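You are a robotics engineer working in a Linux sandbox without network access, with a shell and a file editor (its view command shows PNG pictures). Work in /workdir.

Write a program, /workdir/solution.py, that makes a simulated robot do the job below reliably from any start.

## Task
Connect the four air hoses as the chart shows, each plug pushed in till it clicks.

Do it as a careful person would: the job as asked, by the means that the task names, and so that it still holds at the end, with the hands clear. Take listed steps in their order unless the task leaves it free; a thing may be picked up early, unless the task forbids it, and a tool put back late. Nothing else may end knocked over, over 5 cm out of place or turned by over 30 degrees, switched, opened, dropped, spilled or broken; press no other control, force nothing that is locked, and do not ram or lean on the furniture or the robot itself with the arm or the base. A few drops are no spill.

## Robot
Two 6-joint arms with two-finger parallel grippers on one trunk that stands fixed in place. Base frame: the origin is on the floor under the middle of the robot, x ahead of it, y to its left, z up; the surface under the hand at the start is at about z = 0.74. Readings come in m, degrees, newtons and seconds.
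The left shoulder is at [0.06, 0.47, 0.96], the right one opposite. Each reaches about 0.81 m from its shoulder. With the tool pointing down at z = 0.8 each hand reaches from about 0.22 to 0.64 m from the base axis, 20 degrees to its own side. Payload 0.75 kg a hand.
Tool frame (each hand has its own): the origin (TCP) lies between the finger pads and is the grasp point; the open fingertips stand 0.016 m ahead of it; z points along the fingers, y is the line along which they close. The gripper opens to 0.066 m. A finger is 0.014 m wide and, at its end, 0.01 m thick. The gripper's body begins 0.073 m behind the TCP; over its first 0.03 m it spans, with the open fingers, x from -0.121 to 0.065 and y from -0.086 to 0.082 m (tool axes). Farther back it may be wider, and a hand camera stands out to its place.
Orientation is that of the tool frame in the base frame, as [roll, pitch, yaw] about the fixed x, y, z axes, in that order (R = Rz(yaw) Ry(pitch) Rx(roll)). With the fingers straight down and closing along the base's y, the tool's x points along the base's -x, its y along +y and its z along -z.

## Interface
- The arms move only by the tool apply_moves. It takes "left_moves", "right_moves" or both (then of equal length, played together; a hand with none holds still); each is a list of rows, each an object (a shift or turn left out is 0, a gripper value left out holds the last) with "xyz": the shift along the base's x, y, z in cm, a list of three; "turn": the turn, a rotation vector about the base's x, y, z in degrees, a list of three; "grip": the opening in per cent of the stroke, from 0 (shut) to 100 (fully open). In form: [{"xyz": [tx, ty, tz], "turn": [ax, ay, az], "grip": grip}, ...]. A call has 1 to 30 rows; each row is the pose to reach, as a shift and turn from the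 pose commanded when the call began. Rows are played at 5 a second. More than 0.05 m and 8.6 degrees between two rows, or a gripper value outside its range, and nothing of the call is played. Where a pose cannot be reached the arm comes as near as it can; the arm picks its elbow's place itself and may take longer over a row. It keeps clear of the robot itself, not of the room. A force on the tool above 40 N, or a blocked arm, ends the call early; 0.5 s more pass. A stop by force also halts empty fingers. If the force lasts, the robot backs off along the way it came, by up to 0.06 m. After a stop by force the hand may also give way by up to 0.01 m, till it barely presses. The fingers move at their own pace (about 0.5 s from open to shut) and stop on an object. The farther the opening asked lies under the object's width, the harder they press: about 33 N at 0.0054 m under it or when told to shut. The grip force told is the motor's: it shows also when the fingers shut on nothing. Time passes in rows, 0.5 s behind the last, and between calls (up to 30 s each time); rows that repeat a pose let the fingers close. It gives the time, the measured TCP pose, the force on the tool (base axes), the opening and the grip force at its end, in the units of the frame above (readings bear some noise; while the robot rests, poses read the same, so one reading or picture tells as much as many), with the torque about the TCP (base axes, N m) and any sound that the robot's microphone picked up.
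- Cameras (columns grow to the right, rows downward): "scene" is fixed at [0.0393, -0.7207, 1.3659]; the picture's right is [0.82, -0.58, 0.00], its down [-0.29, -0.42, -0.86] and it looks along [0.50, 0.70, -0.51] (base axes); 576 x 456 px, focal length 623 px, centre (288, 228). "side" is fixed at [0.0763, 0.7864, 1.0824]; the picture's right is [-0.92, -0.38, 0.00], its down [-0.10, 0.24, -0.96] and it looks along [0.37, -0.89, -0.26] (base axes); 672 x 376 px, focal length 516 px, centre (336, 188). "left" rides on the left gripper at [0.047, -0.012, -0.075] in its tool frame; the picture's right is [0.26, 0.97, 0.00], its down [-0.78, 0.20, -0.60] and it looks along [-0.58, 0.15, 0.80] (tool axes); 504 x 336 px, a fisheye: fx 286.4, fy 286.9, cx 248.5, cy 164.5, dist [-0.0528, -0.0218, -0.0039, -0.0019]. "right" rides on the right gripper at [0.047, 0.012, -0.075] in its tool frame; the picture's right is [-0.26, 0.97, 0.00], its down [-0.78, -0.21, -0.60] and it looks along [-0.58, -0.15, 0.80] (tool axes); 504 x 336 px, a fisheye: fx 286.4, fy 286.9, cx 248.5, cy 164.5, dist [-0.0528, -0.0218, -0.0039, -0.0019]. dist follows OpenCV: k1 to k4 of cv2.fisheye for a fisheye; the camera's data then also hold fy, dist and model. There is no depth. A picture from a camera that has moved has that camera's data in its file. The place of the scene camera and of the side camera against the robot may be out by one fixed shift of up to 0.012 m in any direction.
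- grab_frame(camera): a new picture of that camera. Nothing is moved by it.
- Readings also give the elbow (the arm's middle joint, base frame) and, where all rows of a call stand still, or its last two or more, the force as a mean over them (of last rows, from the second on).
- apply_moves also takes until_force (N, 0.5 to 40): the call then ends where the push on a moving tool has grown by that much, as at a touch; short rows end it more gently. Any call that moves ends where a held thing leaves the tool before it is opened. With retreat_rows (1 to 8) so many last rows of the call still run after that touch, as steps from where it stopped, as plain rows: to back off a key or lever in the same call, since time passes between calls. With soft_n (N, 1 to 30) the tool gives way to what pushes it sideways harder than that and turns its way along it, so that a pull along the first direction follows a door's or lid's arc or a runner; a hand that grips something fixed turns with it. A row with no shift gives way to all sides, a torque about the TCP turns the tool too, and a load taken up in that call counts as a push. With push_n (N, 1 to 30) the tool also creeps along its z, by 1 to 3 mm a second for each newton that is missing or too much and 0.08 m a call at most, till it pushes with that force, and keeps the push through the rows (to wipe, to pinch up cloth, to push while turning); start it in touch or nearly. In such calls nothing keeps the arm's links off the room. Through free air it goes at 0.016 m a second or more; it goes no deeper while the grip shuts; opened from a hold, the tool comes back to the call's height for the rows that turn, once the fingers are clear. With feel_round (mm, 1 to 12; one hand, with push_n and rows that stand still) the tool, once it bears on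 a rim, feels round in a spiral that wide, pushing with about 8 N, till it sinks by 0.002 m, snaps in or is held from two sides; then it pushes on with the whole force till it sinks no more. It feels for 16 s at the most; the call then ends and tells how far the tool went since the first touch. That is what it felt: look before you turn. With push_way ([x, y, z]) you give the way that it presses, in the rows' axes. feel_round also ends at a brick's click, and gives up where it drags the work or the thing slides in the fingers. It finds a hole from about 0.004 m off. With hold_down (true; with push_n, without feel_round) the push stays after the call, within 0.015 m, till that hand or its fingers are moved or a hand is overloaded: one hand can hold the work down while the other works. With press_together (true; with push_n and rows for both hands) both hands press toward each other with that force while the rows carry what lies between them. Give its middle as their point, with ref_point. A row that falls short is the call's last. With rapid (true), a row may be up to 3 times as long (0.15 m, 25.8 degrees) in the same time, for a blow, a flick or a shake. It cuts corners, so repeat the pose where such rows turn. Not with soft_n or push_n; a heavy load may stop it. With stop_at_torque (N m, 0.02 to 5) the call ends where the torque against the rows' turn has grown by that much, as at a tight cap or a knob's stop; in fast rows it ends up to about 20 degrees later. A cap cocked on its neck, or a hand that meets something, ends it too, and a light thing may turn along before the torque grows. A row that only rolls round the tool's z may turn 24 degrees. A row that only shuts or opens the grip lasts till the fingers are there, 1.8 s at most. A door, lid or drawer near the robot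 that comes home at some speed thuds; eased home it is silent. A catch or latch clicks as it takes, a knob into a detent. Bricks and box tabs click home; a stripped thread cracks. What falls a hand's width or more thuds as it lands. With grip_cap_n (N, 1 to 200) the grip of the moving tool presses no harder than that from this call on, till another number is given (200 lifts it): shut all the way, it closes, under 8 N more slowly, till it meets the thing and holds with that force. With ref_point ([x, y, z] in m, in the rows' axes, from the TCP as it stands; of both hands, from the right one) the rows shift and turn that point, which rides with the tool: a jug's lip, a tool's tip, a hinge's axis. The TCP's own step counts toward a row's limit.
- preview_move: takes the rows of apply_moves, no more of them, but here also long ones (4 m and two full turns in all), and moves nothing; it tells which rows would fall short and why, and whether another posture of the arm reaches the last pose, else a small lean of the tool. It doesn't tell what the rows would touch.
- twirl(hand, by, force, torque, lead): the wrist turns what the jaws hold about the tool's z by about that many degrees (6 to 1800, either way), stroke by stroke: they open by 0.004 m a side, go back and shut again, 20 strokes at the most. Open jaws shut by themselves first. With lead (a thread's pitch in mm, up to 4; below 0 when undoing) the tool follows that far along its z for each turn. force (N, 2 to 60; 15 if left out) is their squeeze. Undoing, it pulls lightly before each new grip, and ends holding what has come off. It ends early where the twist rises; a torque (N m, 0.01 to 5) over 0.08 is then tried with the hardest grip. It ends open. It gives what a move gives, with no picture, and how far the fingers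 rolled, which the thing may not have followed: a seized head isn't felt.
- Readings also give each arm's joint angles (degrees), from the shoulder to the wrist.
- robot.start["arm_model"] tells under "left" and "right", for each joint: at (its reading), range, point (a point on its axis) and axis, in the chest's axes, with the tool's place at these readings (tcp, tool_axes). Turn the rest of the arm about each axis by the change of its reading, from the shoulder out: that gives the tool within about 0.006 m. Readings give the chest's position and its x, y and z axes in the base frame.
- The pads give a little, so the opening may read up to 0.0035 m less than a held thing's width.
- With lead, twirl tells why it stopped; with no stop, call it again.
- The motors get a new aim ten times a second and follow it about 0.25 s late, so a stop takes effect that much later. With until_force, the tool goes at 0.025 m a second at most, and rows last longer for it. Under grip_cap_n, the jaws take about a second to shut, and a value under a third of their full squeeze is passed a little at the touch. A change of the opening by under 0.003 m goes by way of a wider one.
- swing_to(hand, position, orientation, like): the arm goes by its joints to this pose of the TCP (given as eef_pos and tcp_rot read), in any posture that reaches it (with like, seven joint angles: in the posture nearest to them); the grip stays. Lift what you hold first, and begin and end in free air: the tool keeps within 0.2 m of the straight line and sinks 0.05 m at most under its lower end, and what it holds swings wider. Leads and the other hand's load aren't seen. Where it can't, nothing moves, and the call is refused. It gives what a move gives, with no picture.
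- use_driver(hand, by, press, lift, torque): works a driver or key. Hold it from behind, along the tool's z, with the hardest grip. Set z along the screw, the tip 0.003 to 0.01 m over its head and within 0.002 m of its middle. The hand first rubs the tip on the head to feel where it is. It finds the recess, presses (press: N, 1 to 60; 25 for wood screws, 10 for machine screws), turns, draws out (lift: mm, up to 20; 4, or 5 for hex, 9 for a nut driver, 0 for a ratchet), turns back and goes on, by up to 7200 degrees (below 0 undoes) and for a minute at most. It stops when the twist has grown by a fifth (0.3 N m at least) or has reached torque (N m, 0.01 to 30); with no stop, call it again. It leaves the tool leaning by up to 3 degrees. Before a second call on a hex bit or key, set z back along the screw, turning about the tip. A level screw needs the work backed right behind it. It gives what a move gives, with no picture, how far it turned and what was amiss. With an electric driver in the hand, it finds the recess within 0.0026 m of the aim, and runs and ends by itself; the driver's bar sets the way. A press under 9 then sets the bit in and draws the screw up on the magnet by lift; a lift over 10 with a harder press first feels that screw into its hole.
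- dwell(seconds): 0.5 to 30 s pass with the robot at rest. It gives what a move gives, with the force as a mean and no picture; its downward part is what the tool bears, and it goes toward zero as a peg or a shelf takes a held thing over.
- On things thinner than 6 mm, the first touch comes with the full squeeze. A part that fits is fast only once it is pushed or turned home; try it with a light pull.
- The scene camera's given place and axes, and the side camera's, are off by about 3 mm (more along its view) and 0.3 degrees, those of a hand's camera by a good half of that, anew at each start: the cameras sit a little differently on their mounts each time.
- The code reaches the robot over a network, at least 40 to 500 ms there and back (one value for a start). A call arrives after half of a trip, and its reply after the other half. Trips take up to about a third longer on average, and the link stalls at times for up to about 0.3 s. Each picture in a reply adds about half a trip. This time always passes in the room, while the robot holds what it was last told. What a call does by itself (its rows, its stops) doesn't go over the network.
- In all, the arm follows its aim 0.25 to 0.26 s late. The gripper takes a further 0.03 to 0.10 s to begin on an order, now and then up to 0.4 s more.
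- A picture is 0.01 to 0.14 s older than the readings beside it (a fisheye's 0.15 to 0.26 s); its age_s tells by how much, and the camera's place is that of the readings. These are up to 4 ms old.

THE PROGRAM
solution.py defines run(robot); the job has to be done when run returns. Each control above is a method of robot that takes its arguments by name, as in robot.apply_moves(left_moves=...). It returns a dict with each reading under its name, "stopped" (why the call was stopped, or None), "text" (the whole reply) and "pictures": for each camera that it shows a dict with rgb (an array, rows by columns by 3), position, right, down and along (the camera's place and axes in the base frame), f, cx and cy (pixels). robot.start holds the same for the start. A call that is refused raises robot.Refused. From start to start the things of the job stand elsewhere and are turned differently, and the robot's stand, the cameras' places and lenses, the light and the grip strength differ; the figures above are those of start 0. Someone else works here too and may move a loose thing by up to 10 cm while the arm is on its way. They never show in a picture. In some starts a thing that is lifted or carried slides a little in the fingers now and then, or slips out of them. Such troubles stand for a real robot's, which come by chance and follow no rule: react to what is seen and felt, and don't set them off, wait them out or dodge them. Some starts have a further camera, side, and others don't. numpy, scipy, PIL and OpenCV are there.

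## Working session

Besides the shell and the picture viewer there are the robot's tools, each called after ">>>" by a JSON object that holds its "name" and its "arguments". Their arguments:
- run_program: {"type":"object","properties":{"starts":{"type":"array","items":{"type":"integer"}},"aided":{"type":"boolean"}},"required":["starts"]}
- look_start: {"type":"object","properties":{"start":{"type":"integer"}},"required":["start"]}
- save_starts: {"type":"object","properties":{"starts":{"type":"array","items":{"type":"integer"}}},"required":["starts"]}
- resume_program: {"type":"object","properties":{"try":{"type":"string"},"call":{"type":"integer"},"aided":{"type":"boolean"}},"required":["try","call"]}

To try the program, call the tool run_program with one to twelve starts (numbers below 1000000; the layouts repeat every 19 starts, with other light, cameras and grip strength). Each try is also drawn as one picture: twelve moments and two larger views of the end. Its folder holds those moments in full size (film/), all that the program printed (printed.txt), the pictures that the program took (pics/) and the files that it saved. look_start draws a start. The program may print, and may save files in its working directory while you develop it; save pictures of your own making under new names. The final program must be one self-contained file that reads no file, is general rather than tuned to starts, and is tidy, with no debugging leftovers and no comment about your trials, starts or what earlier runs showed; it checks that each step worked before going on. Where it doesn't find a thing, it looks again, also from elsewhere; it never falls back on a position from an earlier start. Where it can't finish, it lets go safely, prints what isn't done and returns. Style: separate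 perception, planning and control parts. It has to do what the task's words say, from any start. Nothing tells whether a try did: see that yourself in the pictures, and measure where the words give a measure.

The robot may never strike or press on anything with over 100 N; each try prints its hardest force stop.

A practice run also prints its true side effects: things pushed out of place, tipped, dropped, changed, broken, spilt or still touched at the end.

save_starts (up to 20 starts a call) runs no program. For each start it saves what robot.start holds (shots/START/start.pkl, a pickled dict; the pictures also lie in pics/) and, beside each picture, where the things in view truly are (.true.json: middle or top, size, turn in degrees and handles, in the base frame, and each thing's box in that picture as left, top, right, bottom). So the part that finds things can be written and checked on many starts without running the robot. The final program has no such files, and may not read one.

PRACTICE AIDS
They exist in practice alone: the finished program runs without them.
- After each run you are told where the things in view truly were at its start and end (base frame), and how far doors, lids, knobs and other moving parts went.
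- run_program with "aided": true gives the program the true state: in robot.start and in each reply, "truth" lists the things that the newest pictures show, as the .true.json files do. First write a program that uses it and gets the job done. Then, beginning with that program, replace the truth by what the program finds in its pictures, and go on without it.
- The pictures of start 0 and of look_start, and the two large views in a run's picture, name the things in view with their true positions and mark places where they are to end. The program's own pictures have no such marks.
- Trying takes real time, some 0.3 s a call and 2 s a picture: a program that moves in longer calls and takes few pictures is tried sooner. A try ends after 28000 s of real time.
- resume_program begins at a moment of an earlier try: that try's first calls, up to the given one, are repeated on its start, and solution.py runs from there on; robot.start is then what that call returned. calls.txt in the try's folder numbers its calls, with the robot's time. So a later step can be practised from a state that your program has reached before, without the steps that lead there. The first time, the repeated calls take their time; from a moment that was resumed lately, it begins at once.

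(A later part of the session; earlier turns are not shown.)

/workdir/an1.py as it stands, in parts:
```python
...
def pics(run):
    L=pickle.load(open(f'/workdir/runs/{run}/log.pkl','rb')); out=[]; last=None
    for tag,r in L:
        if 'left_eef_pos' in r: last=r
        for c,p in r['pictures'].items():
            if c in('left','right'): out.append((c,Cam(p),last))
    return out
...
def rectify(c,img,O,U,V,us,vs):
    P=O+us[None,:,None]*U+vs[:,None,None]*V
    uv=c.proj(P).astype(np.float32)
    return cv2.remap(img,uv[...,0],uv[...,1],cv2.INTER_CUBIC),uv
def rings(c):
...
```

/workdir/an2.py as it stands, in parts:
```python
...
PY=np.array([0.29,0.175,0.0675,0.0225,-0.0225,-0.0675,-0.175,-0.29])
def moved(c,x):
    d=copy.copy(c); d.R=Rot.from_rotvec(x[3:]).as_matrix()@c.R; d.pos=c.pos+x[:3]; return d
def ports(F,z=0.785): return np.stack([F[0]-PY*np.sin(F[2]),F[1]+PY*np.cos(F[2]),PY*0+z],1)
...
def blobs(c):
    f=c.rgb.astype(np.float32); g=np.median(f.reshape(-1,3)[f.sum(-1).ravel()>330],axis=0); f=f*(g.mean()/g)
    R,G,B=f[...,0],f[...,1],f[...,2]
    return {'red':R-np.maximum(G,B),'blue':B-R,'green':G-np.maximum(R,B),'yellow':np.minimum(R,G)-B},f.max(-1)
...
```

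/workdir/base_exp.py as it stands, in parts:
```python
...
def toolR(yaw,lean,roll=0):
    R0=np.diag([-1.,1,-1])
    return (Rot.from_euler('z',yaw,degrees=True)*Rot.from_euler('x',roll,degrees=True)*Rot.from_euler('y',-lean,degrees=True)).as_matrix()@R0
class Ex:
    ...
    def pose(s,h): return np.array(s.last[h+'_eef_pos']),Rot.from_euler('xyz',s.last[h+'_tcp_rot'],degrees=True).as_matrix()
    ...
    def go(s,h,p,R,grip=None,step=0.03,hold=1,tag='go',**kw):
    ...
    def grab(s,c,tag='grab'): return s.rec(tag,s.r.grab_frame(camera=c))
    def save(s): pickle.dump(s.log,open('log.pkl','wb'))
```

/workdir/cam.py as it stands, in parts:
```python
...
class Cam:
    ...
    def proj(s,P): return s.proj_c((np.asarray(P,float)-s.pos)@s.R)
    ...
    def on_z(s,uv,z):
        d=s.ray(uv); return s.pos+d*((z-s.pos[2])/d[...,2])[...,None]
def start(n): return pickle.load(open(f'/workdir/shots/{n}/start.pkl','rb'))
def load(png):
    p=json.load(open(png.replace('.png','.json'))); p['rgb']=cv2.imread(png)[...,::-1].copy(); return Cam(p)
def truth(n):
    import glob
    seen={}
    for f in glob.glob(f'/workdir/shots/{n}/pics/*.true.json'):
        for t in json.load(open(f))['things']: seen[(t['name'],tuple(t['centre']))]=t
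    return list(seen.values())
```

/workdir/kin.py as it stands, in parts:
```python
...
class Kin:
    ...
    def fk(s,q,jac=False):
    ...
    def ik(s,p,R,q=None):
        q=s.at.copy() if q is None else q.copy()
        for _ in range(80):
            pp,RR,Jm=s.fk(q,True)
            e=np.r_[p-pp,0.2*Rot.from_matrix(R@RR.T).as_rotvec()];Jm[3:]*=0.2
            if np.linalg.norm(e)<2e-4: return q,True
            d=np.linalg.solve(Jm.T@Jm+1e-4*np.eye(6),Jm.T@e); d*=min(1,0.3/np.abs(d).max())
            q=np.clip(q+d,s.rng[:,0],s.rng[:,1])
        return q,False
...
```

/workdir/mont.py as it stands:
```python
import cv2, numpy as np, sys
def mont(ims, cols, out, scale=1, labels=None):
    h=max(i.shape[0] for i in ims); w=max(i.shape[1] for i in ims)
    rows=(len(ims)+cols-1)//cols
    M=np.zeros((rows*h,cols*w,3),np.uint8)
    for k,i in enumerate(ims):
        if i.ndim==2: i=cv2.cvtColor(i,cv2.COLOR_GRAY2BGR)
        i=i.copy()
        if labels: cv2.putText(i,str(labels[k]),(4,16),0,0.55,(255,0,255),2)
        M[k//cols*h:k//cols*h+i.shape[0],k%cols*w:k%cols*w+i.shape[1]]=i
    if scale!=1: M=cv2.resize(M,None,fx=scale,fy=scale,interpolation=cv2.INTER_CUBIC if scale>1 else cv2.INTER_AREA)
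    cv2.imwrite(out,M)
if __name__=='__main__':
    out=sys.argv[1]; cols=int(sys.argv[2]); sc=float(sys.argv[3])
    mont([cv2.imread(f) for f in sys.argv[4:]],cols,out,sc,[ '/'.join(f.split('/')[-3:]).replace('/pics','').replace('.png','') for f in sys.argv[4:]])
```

```bash
cd /workdir; cat > an7.py <<'E'
from an2 import *
import an2
an2.PY[:]=[0.285,0.172,0.066,0.022,-0.022,-0.066,-0.172,-0.285]
for s in range(19):
    d=start(s); pts=[]
    T=[t for t in truth(s) if 'plug' in t['name']]
    for cn in ('scene','side','left','right'):
        c=Cam(d['pictures'][cn]); ch,mx=blobs(c); O=[]
        for t in T:
            k=t['name'].split()[0]; m=(ch[k]/(mx+10)>0.35).astype(np.uint8)
            dist=np.linalg.norm(t['centre']-c.pos); u=c.proj(t['centre']); rad=c.f*0.008/dist
            dt=cv2.distanceTransform(m,cv2.DIST_L2,5); nn,lab,st,ce=cv2.connectedComponentsWithStats((dt>0.65*rad).astype(np.uint8))
            if nn<2: continue
            dd=np.linalg.norm(ce[1:]-u,axis=1); j=dd.argmin()
            if dd[j]<(25 if c.k is not None else 10): O.append((np.array(t['centre']),ce[1+j]))
        if len(O)<3: continue
        sr=0.06 if c.k is not None else 0.005
        x=least_squares(lambda x:np.concatenate([x[:3]/0.008,x[3:]/sr]+[(moved(c,x).proj(p)-u)/1.5 for p,u in O]),np.zeros(6),loss='soft_l1',x_scale=0.01).x
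        c=moved(c,x); pts+=[c.on_z(uv,0.78)[:2] for uv,sc in rings(c) if sc>0.68]
    pts=np.array(pts); best=None
    for x in np.arange(0.45,0.65,0.005):
        for y in np.arange(-0.2,0.2,0.005):
                dd=np.linalg.norm(ports((x,y,0))[None,:,:2]-pts[:,None],axis=2).min(1); sc=np.exp(-(dd/0.012)**2).sum()
                if best is None or sc>best[0]: best=(sc,x,y,0)
    F=least_squares(lambda F:np.linalg.norm(ports(F)[None,:,:2]-pts[:,None],axis=2).min(1),best[1:],loss='cauchy',f_scale=0.004).x
    print(s,F[:2].round(3),round(np.degrees(F[2]),1),len(pts),'gaps',sorted([round(float(F[0]-t['centre'][0]),3) for t in T])[:4])
E
python3 an7.py; cat base_exp.py > solution.py; cat >> solution.py <<'E'
def run(robot):
    e=Ex(robot)
    try:
        e.go('right',[0.2,-0.45,1.1],toolR(0,0))
        for g in (100,50,24):
          for yaw in (-69,21):
            e.go('left',[0.27,0.27,0.97],toolR(yaw,0),grip=g,hold=3); e.grab('side'); e.grab('left')
    finally: e.save()
E
```

```text
0 [0.502 0.002] 0.2 12 gaps [0.03, 0.06, 0.084, 0.11]
1 [0.505 0.103] 0.4 15 gaps [0.032, 0.049, 0.083, 0.088]
2 [ 0.501 -0.053] -1.7 7 gaps [0.051, 0.073, 0.102, 0.125]
3 [ 0.504 -0.003] -0.1 13 gaps [0.038, 0.093, 0.144, 0.168]
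4 [ 0.503 -0.103] 0.1 12 gaps [0.075, 0.109, 0.129, 0.163]
5 [0.503 0.051] -0.0 10 gaps [0.025, 0.054, 0.076, 0.109]
6 [0.502 0.047] -1.1 9 gaps [0.047, 0.101, 0.104, 0.128]
7 [0.504 0.042] 0.2 12 gaps [0.032, 0.046, 0.089, 0.094]
8 [ 0.504 -0.055] 0.7 10 gaps [0.069, 0.113, 0.151, 0.151]
9 [ 0.553 -0.   ] -0.5 10 gaps [0.036, 0.085, 0.089, 0.09]
10 [ 0.503 -0.095] -0.2 10 gaps [0.05, 0.073, 0.105, 0.127]
11 [ 0.553 -0.004] 0.5 9 gaps [0.068, 0.068, 0.117, 0.123]
12 [ 0.552 -0.001] -0.6 9 gaps [0.031, 0.048, 0.087, 0.096]
13 [ 0.504 -0.052] 0.1 15 gaps [0.035, 0.053, 0.084, 0.09]
14 [ 0.505 -0.103] -0.1 6 gaps [0.038, 0.058, 0.093, 0.111]
15 [ 0.554 -0.003] -0.1 8 gaps [0.031, 0.082, 0.086, 0.1]
16 [ 0.5   -0.055] 1.0 10 gaps [0.025, 0.038, 0.081, 0.092]
17 [0.555 0.001] 0.3 10 gaps [0.035, 0.09, 0.155, 0.175]
18 [ 0.503 -0.105] -0.4 6 gaps [0.026, 0.064, 0.074, 0.113]
```

>>> {"name": "run_program", "arguments": {"starts": [0]}}

```text
start 0: the program ran to its end; ended at 30 s after 19 calls; force stops 0; side effects: none; picture: runs/004_start0/film.png
truly, at the start (base frame, m): blue air hose middle [0.273, 0.272, 0.743]; blue hose plug middle [0.27, 0.139, 0.748], turned 14.0 degrees; blue hose plug middle [0.325, 0.15, 0.748], turned 14.0 degrees; yellow air hose middle [0.351, -0.194, 0.743]; yellow hose plug middle [0.321, -0.065, 0.748], turned 4.0 degrees; yellow hose plug middle [0.377, -0.064, 0.748], turned 4.0 degrees; red air hose middle [0.458, 0.248, 0.743]; red hose plug middle [0.392, 0.139, 0.748], turned -26.0 degrees; red hose plug middle [0.442, 0.112, 0.748], turned -25.0 degrees; green air hose middle [0.467, -0.31, 0.743]; green hose plug middle [0.418, -0.189, 0.748], turned 16.0 degrees; green hose plug middle [0.472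, -0.175, 0.748], turned 17.0 degrees
truly, at the end (base frame, m): blue air hose middle [0.273, 0.272, 0.743]; blue hose plug middle [0.27, 0.139, 0.748], turned 14.0 degrees; blue hose plug middle [0.325, 0.15, 0.748], turned 14.0 degrees; yellow air hose middle [0.351, -0.194, 0.743]; yellow hose plug middle [0.321, -0.065, 0.748], turned 4.0 degrees; yellow hose plug middle [0.377, -0.064, 0.748], turned 4.0 degrees; red air hose middle [0.458, 0.248, 0.743]; red hose plug middle [0.392, 0.139, 0.748], turned -26.0 degrees; red hose plug middle [0.442, 0.112, 0.748], turned -25.0 degrees; green air hose middle [0.467, -0.31, 0.743]; green hose plug middle [0.418, -0.189, 0.748], turned 16.0 degrees; green hose plug middle [0.472, -0.175, 0.748], turned 17.0 degrees
go right t 3.3 err [0.7 0.4 6.1] [ 0.7995 -0.2021 -0.2986] F [3.6, 1.3, 4.9] w 0.066 None []
go left t 6.6 err [ 0.4 -0.2  1.5] [-0.1893  1.3207  0.3034] F [7.0, -6.9, 1.6] w 0.0662 None []
go left t 11.2 err [ 0.6 -0.5  2.9] [ 0.3659 -0.3951  0.0009] F [3.3, -2.8, -0.5] w 0.0662 None []
go left t 15.8 err [-1.1  0.5  2.8] [-0.4893  0.9903  0.199 ] F [0.6, -1.5, -0.9] w 0.0329 None []
go left t 20.4 err [0.9 0.1 2.9] [ 0.1427 -0.3737 -0.2   ] F [4.0, -2.6, 0.5] w 0.0329 None []
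go left t 25.0 err [-0.8  0.7  2.8] [-0.5113  0.7672  0.2984] F [-0.2, 0.1, -1.5] w 0.0159 None []
go left t 29.6 err [0.8 0.4 2.8] [-0.0576 -0.1291 -0.1001] F [3.3, -3.3, -0.4] w 0.0159 None []
```

```bash
cd /workdir; cat > an8.py <<'E'
from an1 import *
L=pickle.load(open('runs/004_start0/log.pkl','rb')); ims=[]; k=0
for tag,r in L[1:]:
    if 'left_eef_pos' in r: last=r
    if 'side' in r['pictures']:
        c=Cam(r['pictures']['side']); p=np.array(last['left_eef_pos']); R=Rot.from_euler('xyz',last['left_tcp_rot'],degrees=True).as_matrix()
        U=R[:,1] if k%2==0 else R[:,0]; k+=1
        us=np.arange(-0.14,0.14,0.00045); vs=np.arange(-0.20,0.04,0.00045)
        im,_=rectify(c,(255*(c.rgb[...,::-1]/255)**0.55).astype(np.uint8),p,U,R[:,2],us,vs)
        for u in np.arange(-0.14,0.141,0.02): x=int((u+0.14)/0.00045); cv2.line(im,(x,0),(x,999),(0,0,255) if abs(u)<1e-6 else (0,160,0),1); cv2.putText(im,'%d'%round(u*1000),(x,520),0,0.4,(255,0,0),1)
        for v in np.arange(-0.2,0.041,0.02): y=int((v+0.2)/0.00045); cv2.line(im,(0,y),(999,y),(0,0,255) if abs(v)<1e-6 else (0,160,0),1); cv2.putText(im,'%d'%round(v*1000),(0,y),0,0.4,(255,0,0),1)
        ims.append(im)
mont([ims[i] for i in (0,2,4,1,3,5)],3,'v/a.png')
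E
python3 an8.py
```

```text
(no output)
```

View /workdir/v/a.png

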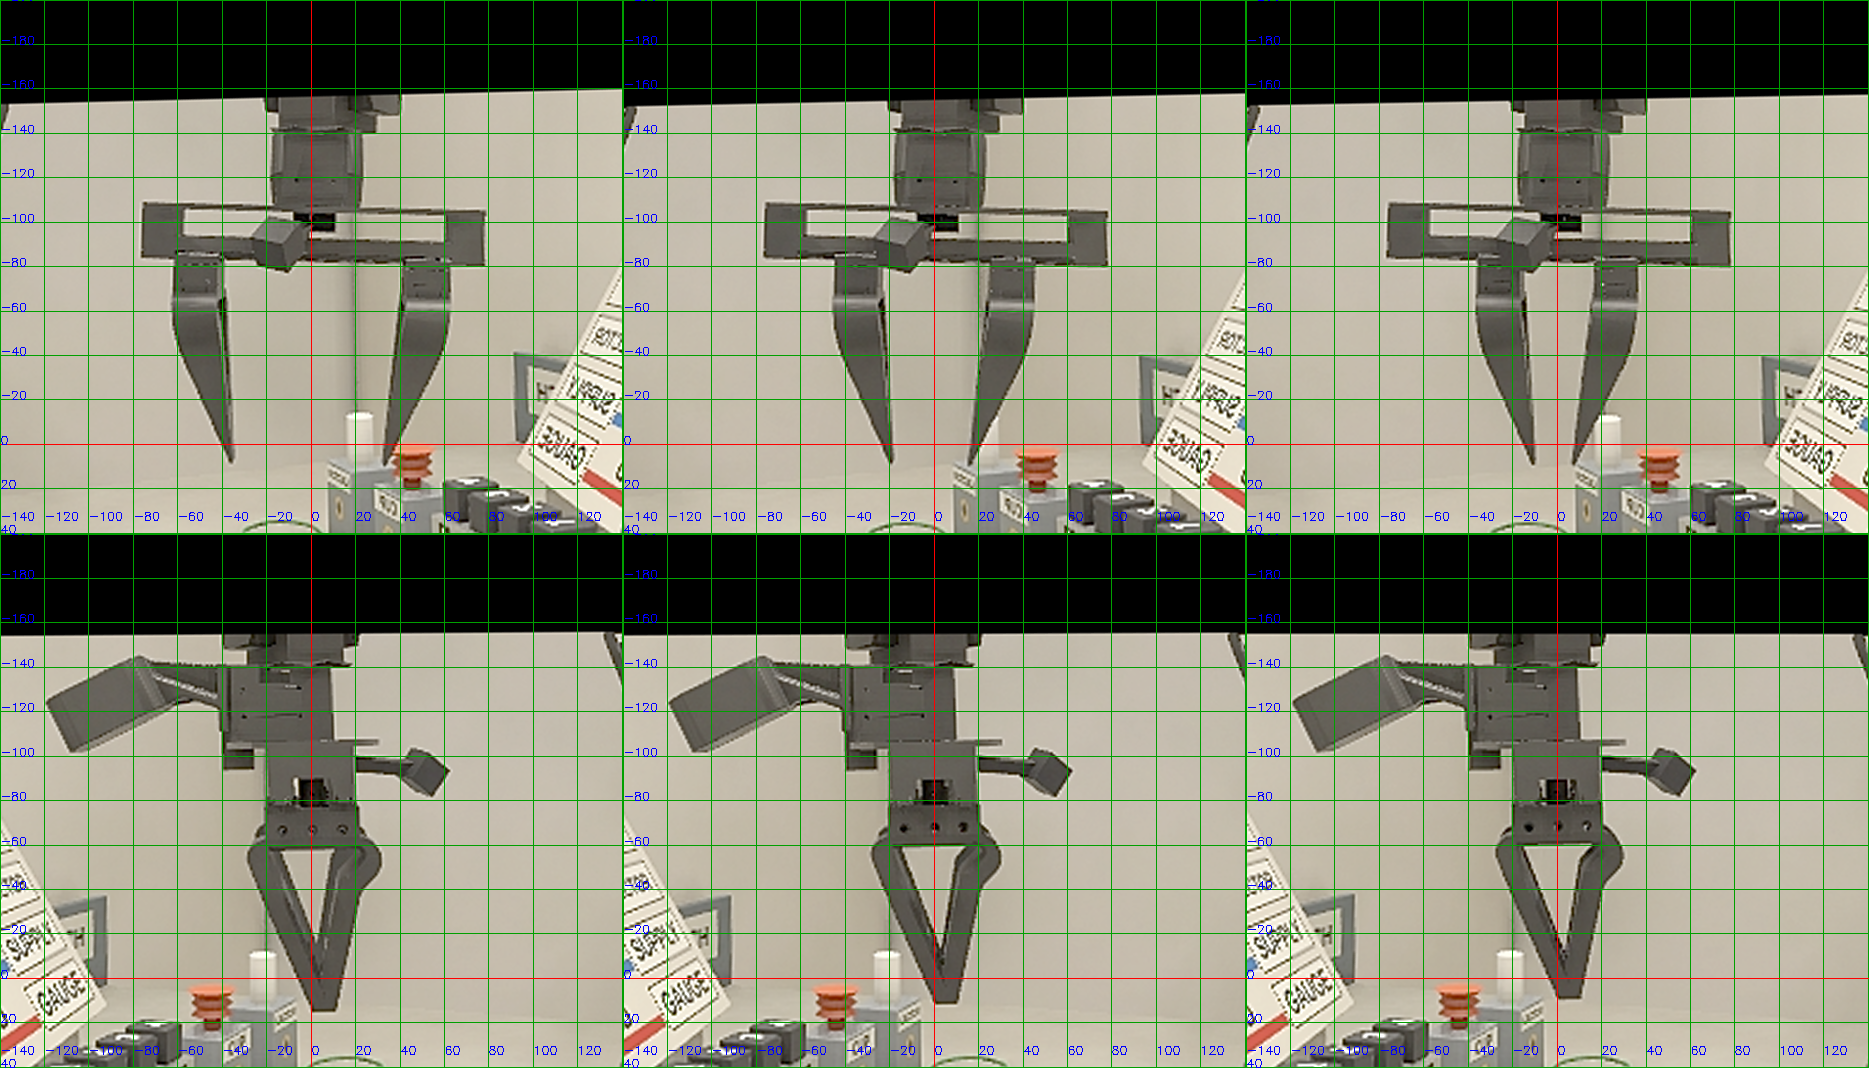

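```bash
cd /workdir; (cat base_exp.py; sed '/^def toolR/,$d' kin.py) > solution.py; cat >> solution.py <<'E'
def run(robot):
    e=Ex(robot)
    try:
        print(robot.preview_move(left_moves=[{'xyz':[-15,0,-25]}]))
        print(robot.preview_move(left_moves=[{'xyz':[5,0,-5]}]))
        e.go('right',[0.2,-0.45,1.1],toolR(0,0))
        K=Kin(robot.start['arm_model']['left']); out=[]
        for P,R in (([0.43,0.05,0.82],toolR(0,25)),([0.36,0.2,0.80],toolR(-90,25))):
            e.go('left',P,R,hold=2)
            q0,_=K.ik(np.array(P),R,np.radians(np.array(e.last['left_joint angles'])[J]))
            for a in [0,.3,.6,.9,1.2,1.2,1.0,.8,.6,.4,.2,0,-.2,-.4,-.6,-.8,-1,-1.2,-1.2,-.9,-.6,-.3,0,.3,.6,.9,1.2,-1.2,1.2,1.3,1.4,1.5]:
                qc=q0+np.radians(a)*np.array([0.6,1,-1,1,1,1]); p,Rr=K.fk(qc)
                r=e.go('left',p,Rr,hold=1)
                qm,_=K.ik(*e.pose('left'),qc)
                out.append((a,np.degrees(qm-q0),r['left_joint angles'],r['left_wrist_force']))
        for o in out: print(*o)
    finally: e.save()
E
sed -i 's/2e-4: return/1e-5: return/' solution.py
python3 - <<'E'
from an2 import *
ims=[]
def box(im,c,lo,hi,col=(0,0,255)):
    import itertools
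    V=np.array(list(itertools.product(*zip(lo,hi))))
    for a in V:
        for b in V:
            if (a!=b).sum()==1:
                u=c.proj(a+np.linspace(0,1,12)[:,None]*(b-a))*S+(S-1)/2; cv2.polylines(im,[np.round(u).astype(np.int32)],False,col,1)
res=pickle.load(open('ba.pkl','rb')); F,M,X,sd,cnt=res['003_start1']; P=pics('003_start1'); S=2
for i in (1,13,14,19,30,31):
    c=moved(P[i][1],X[i]); im=cv2.resize(c.rgb[...,::-1],None,fx=S,fy=S,interpolation=cv2.INTER_CUBIC); o=np.array([0.505,0.1,0])
    box(im,c,o+[0,-.088,.74],o+[.045,.088,.82]); box(im,c,o+[.005,-.082,.82],o+[.04,.082,.85])
    for y,r,x0,x1,z in ((.285,.02,.002,.042,.862),(.172,.028,.008,.034,.892),(-.172,.02,.002,.042,.862),(-.285,.012,.01,.034,.865)):
        box(im,c,o+[0,y-.03,.74],o+[.045,y+.03,.82]); box(im,c,o+[x0,y-r,.82],o+[x1,y+r,z],(0,255,0))
    ims.append(im)
mont(ims,2,'v/a.png',0.95)
E
```

```text
(no output)
```

>>> {"name": "run_program", "arguments": {"starts": [4], "aided": true}}

```text
start 4: the program ran to its end; ended at 75 s after 69 calls; force stops 0; side effects: none; picture: runs/005_start4/film.png
truly, at the start (base frame, m): blue air hose middle [0.28, 0.17, 0.743]; blue hose plug middle [0.268, 0.037, 0.748], turned 10.0 degrees; blue hose plug middle [0.324, 0.044, 0.748], turned 10.0 degrees; yellow air hose middle [0.254, -0.287, 0.743]; yellow hose plug middle [0.276, -0.156, 0.748], turned -20.0 degrees; yellow hose plug middle [0.328, -0.176, 0.748], turned -19.0 degrees; red air hose middle [0.359, 0.1, 0.743]; red hose plug middle [0.34, -0.036, 0.748], turned 20.0 degrees; red hose plug middle [0.394, -0.02, 0.748], turned 20.0 degrees; green air hose middle [0.435, -0.395, 0.743]; green hose plug middle [0.374, -0.277, 0.748], turned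 18.0 degrees; green hose plug middle [0.428, -0.262, 0.748], turned 18.0 degrees
truly, at the end (base frame, m): blue air hose middle [0.28, 0.17, 0.743]; blue hose plug middle [0.268, 0.037, 0.748], turned 10.0 degrees; blue hose plug middle [0.324, 0.044, 0.748], turned 10.0 degrees; yellow air hose middle [0.254, -0.287, 0.743]; yellow hose plug middle [0.276, -0.156, 0.748], turned -20.0 degrees; yellow hose plug middle [0.328, -0.176, 0.748], turned -19.0 degrees; red air hose middle [0.359, 0.1, 0.743]; red hose plug middle [0.34, -0.036, 0.748], turned 20.0 degrees; red hose plug middle [0.394, -0.02, 0.748], turned 20.0 degrees; green air hose middle [0.435, -0.395, 0.743]; green hose plug middle [0.374, -0.277, 0.748], turned 18.0 degrees; green hose plug middle [0.428, -0.262, 0.748], turned 18.0 degrees
.0635] [31.5, 22.0, 0.0, 118.8, 42.3, 35.2, -92.7] [4.8, -4.3, -2.8]
0 [-0.4036  0.1588 -0.6777 -0.4258  2.8068  0.7198] [31.4, 22.0, 0.0, 119.1, 42.2, 34.8, -93.0] [6.5, -3.4, -4.0]
-0.2 [-0.4084  0.1443 -0.6588 -1.1588  2.7362  0.7899] [31.3, 22.0, 0.0, 119.1, 41.6, 34.7, -93.0] [7.3, -4.2, -4.7]
-0.4 [-0.8052  0.1401 -0.6    -1.2909  2.7887  0.8847] [31.0, 22.0, 0.0, 119.3, 41.5, 34.7, -93.0] [8.2, -5.3, -5.6]
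-0.6 [-0.8426 -0.1291 -0.1191 -1.2575  2.365   0.4752] [30.9, 21.7, 0.0, 119.7, 41.4, 34.3, -93.2] [8.3, -5.7, -7.2]
-0.8 [-1.0757 -0.2616 -0.139  -1.6341  2.4998 -0.0934] [30.7, 21.6, 0.0, 119.7, 41.1, 34.3, -93.8] [9.0, -5.2, -7.2]
-1 [-1.2476 -0.4431  0.0275 -1.8087  2.2579 -0.2796] [30.5, 21.4, 0.0, 119.9, 40.9, 34.2, -94.0] [7.8, -5.5, -6.0]
-1.2 [-1.2897 -0.7421  0.3112 -2.1559  1.996  -0.2946] [30.5, 21.1, 0.0, 120.2, 40.7, 33.9, -94.2] [6.5, -5.2, -6.0]
-1.2 [-1.3038 -0.7638  0.3213 -2.1682  2.0106 -0.2931] [30.4, 21.0, 0.0, 120.2, 40.7, 33.9, -94.2] [5.7, -4.1, -6.2]
-0.9 [-1.2991 -0.8034  0.3356 -2.183   2.0054  0.0063] [30.4, 21.0, 0.0, 120.2, 40.6, 33.9, -93.9] [4.1, -2.5, -4.1]
-0.6 [-1.2798 -0.831   0.3729 -1.629   2.122   0.1931] [30.5, 21.0, 0.0, 120.2, 41.2, 34.1, -93.7] [-4.0, 0.9, -2.3]
-0.3 [-1.0999 -0.8745  0.2095 -1.4789  2.3569  0.2136] [30.7, 21.0, 0.0, 120.0, 41.2, 34.3, -93.6] [-4.8, 3.2, 0.7]
0 [-0.6921 -0.8339  0.0002 -0.7208  2.4746  0.3702] [31.1, 21.0, 0.0, 119.8, 42.0, 34.4, -93.4] [-6.5, 4.0, 2.7]
0.3 [-0.6979 -0.6605 -0.1752 -0.5703  2.7991  0.4191] [31.1, 21.1, 0.0, 119.7, 42.2, 34.6, -93.4] [-6.5, 5.3, 2.5]
0.6 [-0.4395 -0.236  -0.5381 -0.3036  2.9934  0.9473] [31.3, 21.6, 0.0, 119.3, 42.4, 34.8, -92.9] [-6.5, 4.9, 2.5]
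0.9 [-0.3664  0.1018 -0.9063  0.2244  3.4553  1.2979] [31.4, 21.9, 0.0, 119.0, 43.0, 35.4, -92.6] [-7.7, 4.9, 1.9]
1.2 [-0.2041  0.2779 -0.9934  0.48    3.6245  1.1939] [31.5, 22.1, 0.0, 118.8, 43.1, 35.6, -92.6] [-6.8, 3.9, 2.7]
-1.2 [-1.3311 -0.9525  0.4892 -1.8442  2.1697 -0.3996] [30.4, 20.9, 0.0, 120.3, 41.0, 34.1, -94.4] [8.3, -3.6, -6.7]
1.2 [-0.0732  0.1497 -1.2318 -0.0149  4.046   2.0456] [31.7, 21.9, 0.0, 118.7, 42.7, 35.9, -91.7] [-6.8, 3.7, 3.1]
1.3 [-0.0174  0.2206 -1.2135  0.4167  3.9634  1.6965] [31.7, 22.0, 0.0, 118.6, 43.2, 35.9, -92.1] [-3.8, 2.9, 3.5]
1.4 [ 0.0571  0.2379 -1.217   0.6527  3.9506  1.9181] [31.8, 22.1, 0.0, 118.6, 43.5, 35.9, -92.0] [-6.6, 3.8, 3.9]
1.5 [ 0.0135  0.5047 -1.4649  0.6813  4.0687  2.0273] [31.8, 22.3, 0.0, 118.5, 43.5, 35.9, -91.9] [-7.2, 4.5, 2.7]
```

View /workdir/v/a.png

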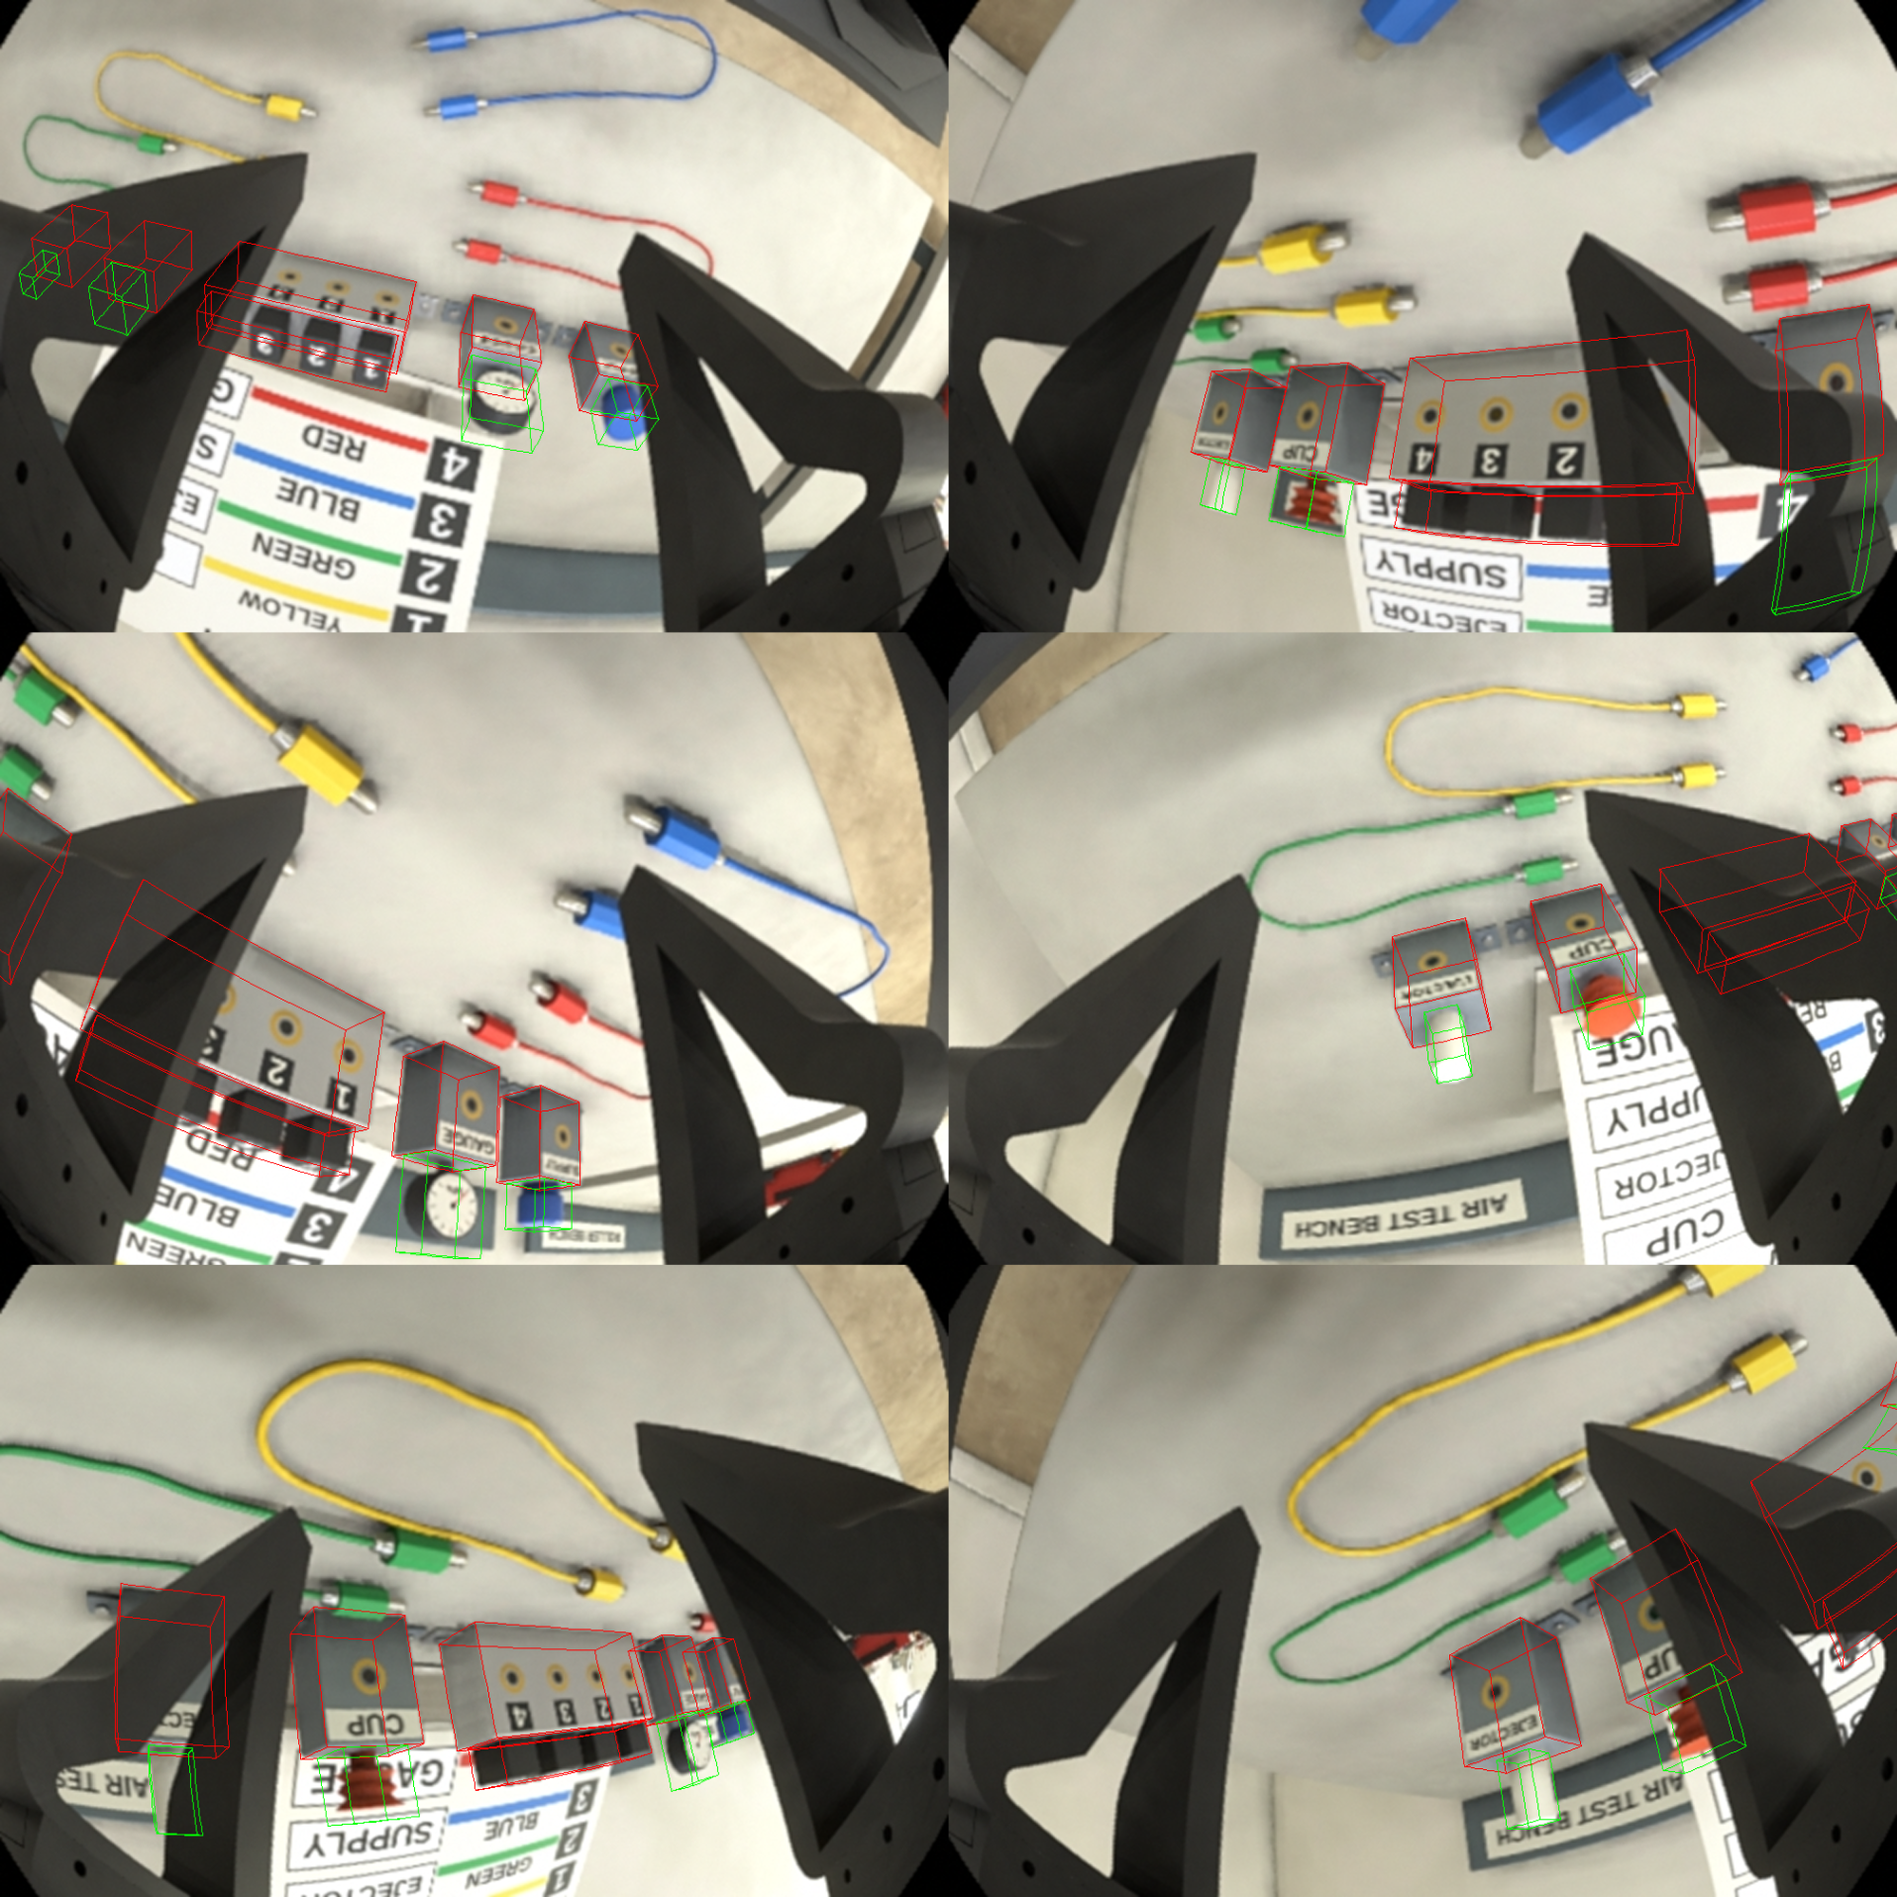

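```bash
cd /workdir; head -c 1500 runs/005_start4/printed.txt; echo; grep -v '^go' runs/005_start4/printed.txt | tail -64 | head -32; grep '^go' runs/005_start4/printed.txt | sed -n 2,34p; python3 - <<'E'
from cam import *
for s,pts in ((9,[(415,120),(415,450),(367,150),(343,450)]),(12,[(300,170),(520,440),(232,58),(410,450)]),(1,[(388,454),(500,165)])):
    c=Cam(start(s)['pictures']['scene'])
    print(s,[ (c.on_z(np.array(p,float),0.833).round(3),c.on_z(np.array(p,float),0.74).round(3)) for p in pts])
E
```

```text
{'stopped': None, 'text': "left hand would fall short: row 1 (row 1: the arm would meet the robot's body; short by 0.056 m and 0.0 degrees; no clear posture reaches the last pose from here)", 'left hand would fall short': "row 1 (row 1: the arm would meet the robot's body; short by 0.056 m and 0.0 degrees; no clear posture reaches the last pose from here)", 'truth': [{'name': 'blue air hose', 'centre': [0.28, 0.17, 0.743], 'corners': [[0.249, 0.25, 0.742], [0.265, 0.06, 0.748], [0.321, 0.067, 0.748], [0.296, 0.255, 0.742]], 'top_z': 0.748}, {'name': 'blue hose plug', 'centre': [0.268, 0.037, 0.748], 'size': [0.017, 0.017, 0.05], 'yaw': 10.0, 'tilt': 90, 'foot_top_z': [0.74, 0.757]}, {'name': 'blue hose plug', 'centre': [0.324, 0.044, 0.748], 'size': [0.017, 0.017, 0.05], 'yaw': 10.0, 'tilt': 90, 'foot_top_z': [0.74, 0.757]}, {'name': 'yellow air hose', 'centre': [0.254, -0.287, 0.743], 'corners': [[0.201, -0.358, 0.742], [0.243, -0.374, 0.742], [0.319, -0.198, 0.748], [0.267, -0.177, 0.748]], 'top_z': 0.748}, {'name': 'yellow hose plug', 'centre': [0.276, -0.156, 0.748], 'size': [0.017, 0.017, 0.05], 'yaw': -20.0, 'tilt': 90, 'foot_top_z': [0.74, 0.757]}, {'name': 'yellow hose plug', 'centre': [0.328, -0.176, 0.748], 'size': [0.017, 0.017, 0.05], 'yaw': -19.0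, 'tilt': 90, 'foot_top_z': [0.74, 0.757]}, {'name': 'red air hose', 'centre': [0.359, 0.1, 0.743], 'corners': [[0.34, 0.186, 0.742], [0.333, -0.014, 0.748], [0.387, 0.002, 0.748], [0.384, 0.185, 0.742]], 'top_z': 0.748},
0 [-0.0737 -1.5601  1.6568  0.3937 -0.7293 -0.4691] [55.7, 40.2, 0.0, 78.4, -26.6, 49.4, 70.7] [-0.2, -0.3, 4.6]
0.3 [-0.078  -1.2874  1.6913  0.3006 -0.7601 -0.0343] [55.7, 40.5, 0.0, 78.4, -26.8, 49.4, 71.2] [-1.5, 2.7, 3.2]
0.6 [ 0.133  -0.9077  1.6652  0.4633 -0.5031  0.3571] [55.9, 40.9, 0.0, 78.4, -26.6, 49.6, 71.6] [-7.4, 10.9, 1.9]
0.9 [ 0.3231 -0.6404  1.6673  0.4183 -0.5605  0.8339] [56.1, 41.1, 0.0, 78.4, -26.6, 49.6, 72.0] [-6.0, 7.8, 2.5]
1.2 [ 0.5423 -0.0933  0.8373  0.8389  0.2458  1.0334] [56.3, 41.7, 0.0, 77.5, -26.1, 50.4, 72.2] [-5.9, 10.3, 1.7]
1.2 [ 0.5485 -0.0785  0.8085  0.8429  0.2606  1.0319] [56.3, 41.7, 0.0, 77.5, -26.1, 50.4, 72.2] [-4.9, 8.9, 0.9]
1.0 [ 0.5331 -0.0256  0.6757  0.9819  0.3955  0.9936] [56.3, 41.7, 0.0, 77.4, -26.1, 50.5, 72.2] [-3.7, 6.6, 0.9]
0.8 [ 0.5477 -0.043   0.7625  0.9828 -0.0542  0.8464] [56.3, 41.8, 0.0, 77.4, -26.1, 50.1, 72.0] [1.6, -4.9, 1.3]
0.6 [ 0.541  -0.0261  0.9195  0.4089 -0.3     0.902 ] [56.3, 41.8, 0.0, 77.6, -26.6, 49.9, 72.0] [2.7, -6.5, 0.1]
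0.4 [ 0.447  -0.0005  0.8481  0.4181 -0.2397  0.7035] [56.2, 41.8, 0.0, 77.6, -26.6, 49.9, 71.8] [4.1, -4.8, 0.4]
0.2 [ 0.3704 -0.0289  1.1202  0.0493 -0.461   0.501 ] [56.2, 41.7, 0.0, 77.8, -26.9, 49.8, 71.7] [4.7, -6.8, -1.8]
0 [ 0.3111 -0.0285  1.0758  0.051  -0.3898  0.3399] [56.1, 41.7, 0.0, 77.8, -26.9, 49.8, 71.4] [3.0, -3.9, -1.9]
-0.2 [ 0.0257 -0.015   1.6233 -0.139  -0.9704  0.0336] [55.8, 41.7, 0.0, 78.4, -27.2, 49.1, 71.3] [8.0, -13.1, -4.1]
-0.4 [-0.1301 -0.0817  1.843  -0.1944 -1.137  -0.383 ] [55.6, 41.7, 0.0, 78.5, -27.2, 49.1, 70.8] [8.3, -13.3, -4.7]
-0.6 [-0.2402 -0.1371  1.9935 -0.4593 -1.3558 -0.5458] [55.5, 41.6, 0.0, 78.7, -27.5, 48.8, 70.7] [8.9, -13.9, -3.8]
-0.8 [-0.3665 -0.3299  2.2667 -0.8422 -1.603  -0.6468] [55.4, 41.5, 0.0, 78.9, -27.8, 48.6, 70.5] [9.2, -13.6, -5.0]
-1 [-0.4788 -0.3769  2.2042 -0.7895 -1.5379 -1.003 ] [55.3, 41.4, 0.0, 78.9, -27.8, 48.6, 70.2] [7.2, -10.0, -6.2]
-1.2 [-0.4723 -0.5093  2.3172 -1.1366 -1.6879 -1.1302] [55.3, 41.3, 0.0, 79.0, -28.1, 48.4, 70.0] [9.8, -14.5, -5.0]
-1.2 [-0.4788 -0.5339  2.3426 -1.1358 -1.6913 -1.1363] [55.3, 41.3, 0.0, 79.0, -28.1, 48.4, 70.0] [7.3, -13.9, -5.4]
-0.9 [-0.4777 -0.5694  2.3771 -0.9815 -1.7092 -1.1496] [55.3, 41.2, 0.0, 79.0, -27.9, 48.4, 69.9] [7.9, -9.8, -6.2]
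-0.6 [-0.4676 -0.592   2.374  -0.9681 -1.6679 -0.7061] [55.3, 41.2, 0.0, 79.0, -27.9, 48.4, 70.3] [1.6, -0.2, -3.7]
-0.3 [-0.4769 -0.5679  2.2316 -0.3755 -1.1992 -0.7012] [55.3, 41.2, 0.0, 79.0, -27.5, 48.9, 70.5] [-2.4, 4.7, -3.9]
0 [-0.2236 -0.6443  2.2527 -0.4223 -1.2756  0.1771] [55.6, 41.2, 0.0, 78.9, -27.5, 48.9, 71.4] [-2.5, 4.7, -0.4]
0.3 [-0.129  -0.625   2.1063 -0.0608 -1.2268  0.253 ] [55.7, 41.1, 0.0, 78.8, -27.1, 48.9, 71.5] [-5.0, 7.0, -0.5]
0.6 [ 0.1593 -0.5559  1.1609  0.1617 -0.1741  0.4324] [55.9, 41.2, 0.0, 77.9, -26.9, 49.9, 71.6] [-7.1, 12.3, 1.7]
0.9 [ 0.4111 -0.4199  1.1323  0.4416 -0.0548  0.7917] [56.2, 41.4, 0.0, 77.8, -26.6, 50.1, 72.0] [-7.3, 11.0, 1.2]
1.2 [ 0.5645 -0.0913  0.961   0.5484  0.0634  1.4647] [56.4, 41.7, 0.0, 77.6, -26.5, 50.3, 72.7] [-6.6, 10.6, 1.9]
-1.2 [-0.619  -0.8233  2.8886 -1.5432 -2.182  -0.7143] [55.2, 40.9, 0.0, 79.6, -28.6, 47.9, 70.5] [9.0, -13.6, -4.7]
1.2 [ 0.742  -0.3496  1.5083  0.755  -0.297   1.5018] [56.5, 41.4, 0.0, 78.2, -26.3, 49.9, 72.6] [-7.1, 11.0, 1.2]
1.3 [ 0.7387 -0.2712  1.335   0.7909 -0.2131  1.4435] [56.5, 41.5, 0.0, 78.0, -26.2, 50.0, 72.7] [-8.0, 12.0, 1.1]
1.4 [ 0.7512 -0.2316  1.2803  0.7945 -0.1948  1.4476] [56.5, 41.6, 0.0, 78.0, -26.2, 50.0, 72.7] [-6.7, 10.6, 1.7]
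1.5 [0.7579 0.0988 0.6937 1.2263 0.5389 1.551 ] [56.5, 41.9, 0.0, 77.4, -25.8, 50.7, 72.7] [-1.9, 3.9, 2.9]
go left t 5.5 err [-2.7  2.3  6.3] [-0.5438  0.1009 -0.4531] F [-0.7, 0.3, 4.5] w 0.0658 None []
go left t 6.5 err [-2.7994  2.3992  6.0002] [-0.5436  0.1012 -0.453 ] F [-0.2, -0.3, 4.6] w 0.0658 None []
go left t 7.6 err [-1.2193  4.3226  5.0419] [-0.4383 -0.1161 -0.4638] F [-1.5, 2.7, 3.2] w 0.0658 None []
go left t 8.6 err [-2.0227  5.5381  2.9831] [-0.1562 -0.0303 -0.4913] F [-7.4, 10.9, 1.9] w 0.0658 None []
go left t 9.7 err [-1.8094  5.9456  2.2236] [-0.1476 -0.2454 -0.6442] F [-6.0, 7.8, 2.5] w 0.0658 None []
go left t 10.7 err [-1.4797  5.2451  2.3634] [ 0.0358 -0.1569 -0.5155] F [-5.9, 10.3, 1.7] w 0.0658 None []
go left t 11.7 err [-1.4797  5.1451  2.3634] [ 0.0358 -0.1569 -0.5155] F [-4.9, 8.9, 0.9] w 0.0658 None []
go left t 12.7 err [-2.7013  4.2464  1.2037] [ 0.0295  0.1525 -0.1802] F [-3.7, 6.6, 0.9] w 0.0658 None []
go left t 13.7 err [-3.8157  2.244  -0.0565] [-0.2479  0.2577 -0.2668] F [1.6, -4.9, 1.3] w 0.0658 None []
go left t 14.7 err [-3.9227  1.9381 -1.5169] [-0.0661  0.0705 -0.35  ] F [2.7, -6.5, 0.1] w 0.0658 None []
go left t 15.8 err [-4.3223  1.6286 -2.5776] [ 0.0174  0.281  -0.1727] F [4.1, -4.8, 0.4] w 0.0658 None []
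go left t 16.8 err [-4.7145  2.1157 -4.4386] [ 0.2834  0.2906 -0.3113] F [4.7, -6.8, -1.8] w 0.0658 None []
go left t 17.8 err [-5.3994  1.6992 -5.3998] [ 0.3648  0.4993 -0.1325] F [3.0, -3.9, -1.9] w 0.0658 None []
go left t 18.8 err [-5.2768  3.5794 -9.1612] [ 0.5379  0.7056 -0.211 ] F [8.0, -13.1, -4.1] w 0.0658 None []
go left t 19.8 err [ -5.6467   4.1561 -10.7227] [ 0.7108  0.9099 -0.2886] F [8.3, -13.3, -4.7] w 0.0658 None []
go left t 20.9 err [ -5.6092   4.1295 -11.7843] [ 0.7878  0.9148 -0.3063] F [8.9, -13.9, -3.8] w 0.0658 None []
go left t 21.9 err [ -5.3641   4.4996 -12.0461] [ 0.8598  0.819  -0.3224] F [9.2, -13.6, -5.0] w 0.0658 None []
go left t 22.9 err [ -5.6114   4.1664 -12.5078] [ 0.9371  1.0232 -0.24  ] F [7.2, -10.0, -6.2] w 0.0658 None []
go left t 23.9 err [ -6.0512   3.3299 -12.5696] [ 1.0048  0.9252 -0.3545] F [9.8, -14.5, -5.0] w 0.0658 None []
go left t 24.9 err [ -6.0512   3.4299 -12.4696] [ 1.0048  0.9252 -0.3545] F [7.3, -13.9, -5.4] w 0.0658 None []
go left t 25.9 err [ -4.7387   4.5834 -10.7269] [ 0.9404  0.7169 -0.6582] F [7.9, -9.8, -6.2] w 0.0658 None []
go left t 26.9 err [-3.1092  5.8295 -8.7843] [ 0.778   0.4129 -0.6029] F [1.6, -0.2, -3.7] w 0.0658 None []
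go left t 27.9 err [-2.6627  7.5682 -7.3419] [ 0.8045  0.6039 -0.4642] F [-2.4, 4.7, -3.9] w 0.0658 None []
go left t 29.0 err [-2.4994  6.8992 -4.8998] [ 0.364   0.1987 -0.3315] F [-2.5, 4.7, -0.4] w 0.0658 None []
go left t 30.0 err [-1.8193  6.7226 -2.9581] [ 0.1061  0.0858 -0.5129] F [-5.0, 7.0, -0.5] w 0.0658 None []
go left t 31.0 err [-0.7227  5.0381  2.4831] [ 0.1185 -0.2279 -0.4672] F [-7.1, 12.3, 1.7] w 0.0658 None []
go left t 32.1 err [-1.6094  4.9456  2.7236] [ 0.0348 -0.2429 -0.5623] F [-7.3, 11.0, 1.2] w 0.0658 None []
go left t 33.1 err [-1.1797  5.3451  2.0634] [-0.051  -0.3588 -0.3559] F [-6.6, 10.6, 1.9] w 0.0658 None []
go left t 34.1 err [ -5.0512   5.0299 -11.9696] [ 0.8128  0.6328 -0.2394] F [9.0, -13.6, -4.7] w 0.0658 None []
go left t 35.2 err [-3.9797  4.9451  1.5634] [-0.2385 -0.1627 -0.5366] F [-7.1, 11.0, 1.2] w 0.0658 None []
go left t 36.2 err [-3.0662  4.9431  2.2432] [-0.2368 -0.2677 -0.6539] F [-8.0, 12.0, 1.1] w 0.0658 None []
go left t 37.2 err [-2.4508  5.1402  2.7228] [-0.2354 -0.3726 -0.7711] F [-6.7, 10.6, 1.7] w 0.0658 None []
go left t 38.2 err [-2.2337  5.4364  2.5024] [-0.0606 -0.0735 -0.3078] F [-1.9, 3.9, 2.9] w 0.0658 None []
9 [(array([ 0.183, -0.503,  0.833]), array([ 0.167, -0.684,  0.74 ])), (array([0.193, 0.341, 0.833]), array([0.179, 0.287, 0.74 ])), (array([ 0.288, -0.346,  0.833]), array([ 0.288, -0.503,  0.74 ])), (array([0.278, 0.355, 0.833]), array([0.277, 0.303, 0.74 ]))]
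12 [(array([ 0.255, -0.093,  0.833]), array([ 0.223, -0.174,  0.74 ])), (array([0.14 , 0.518, 0.833]), array([0.094, 0.511, 0.74 ])), (array([ 0.282, -0.519,  0.833]), array([ 0.253, -0.652,  0.74 ])), (array([0.298, 0.476, 0.833]), array([0.271, 0.464, 0.74 ]))]
1 [(array([0.166, 0.434, 0.833]), array([0.182, 0.339, 0.74 ])), (array([ 0.132, -0.519,  0.833]), array([ 0.14 , -0.829,  0.74 ]))]
```

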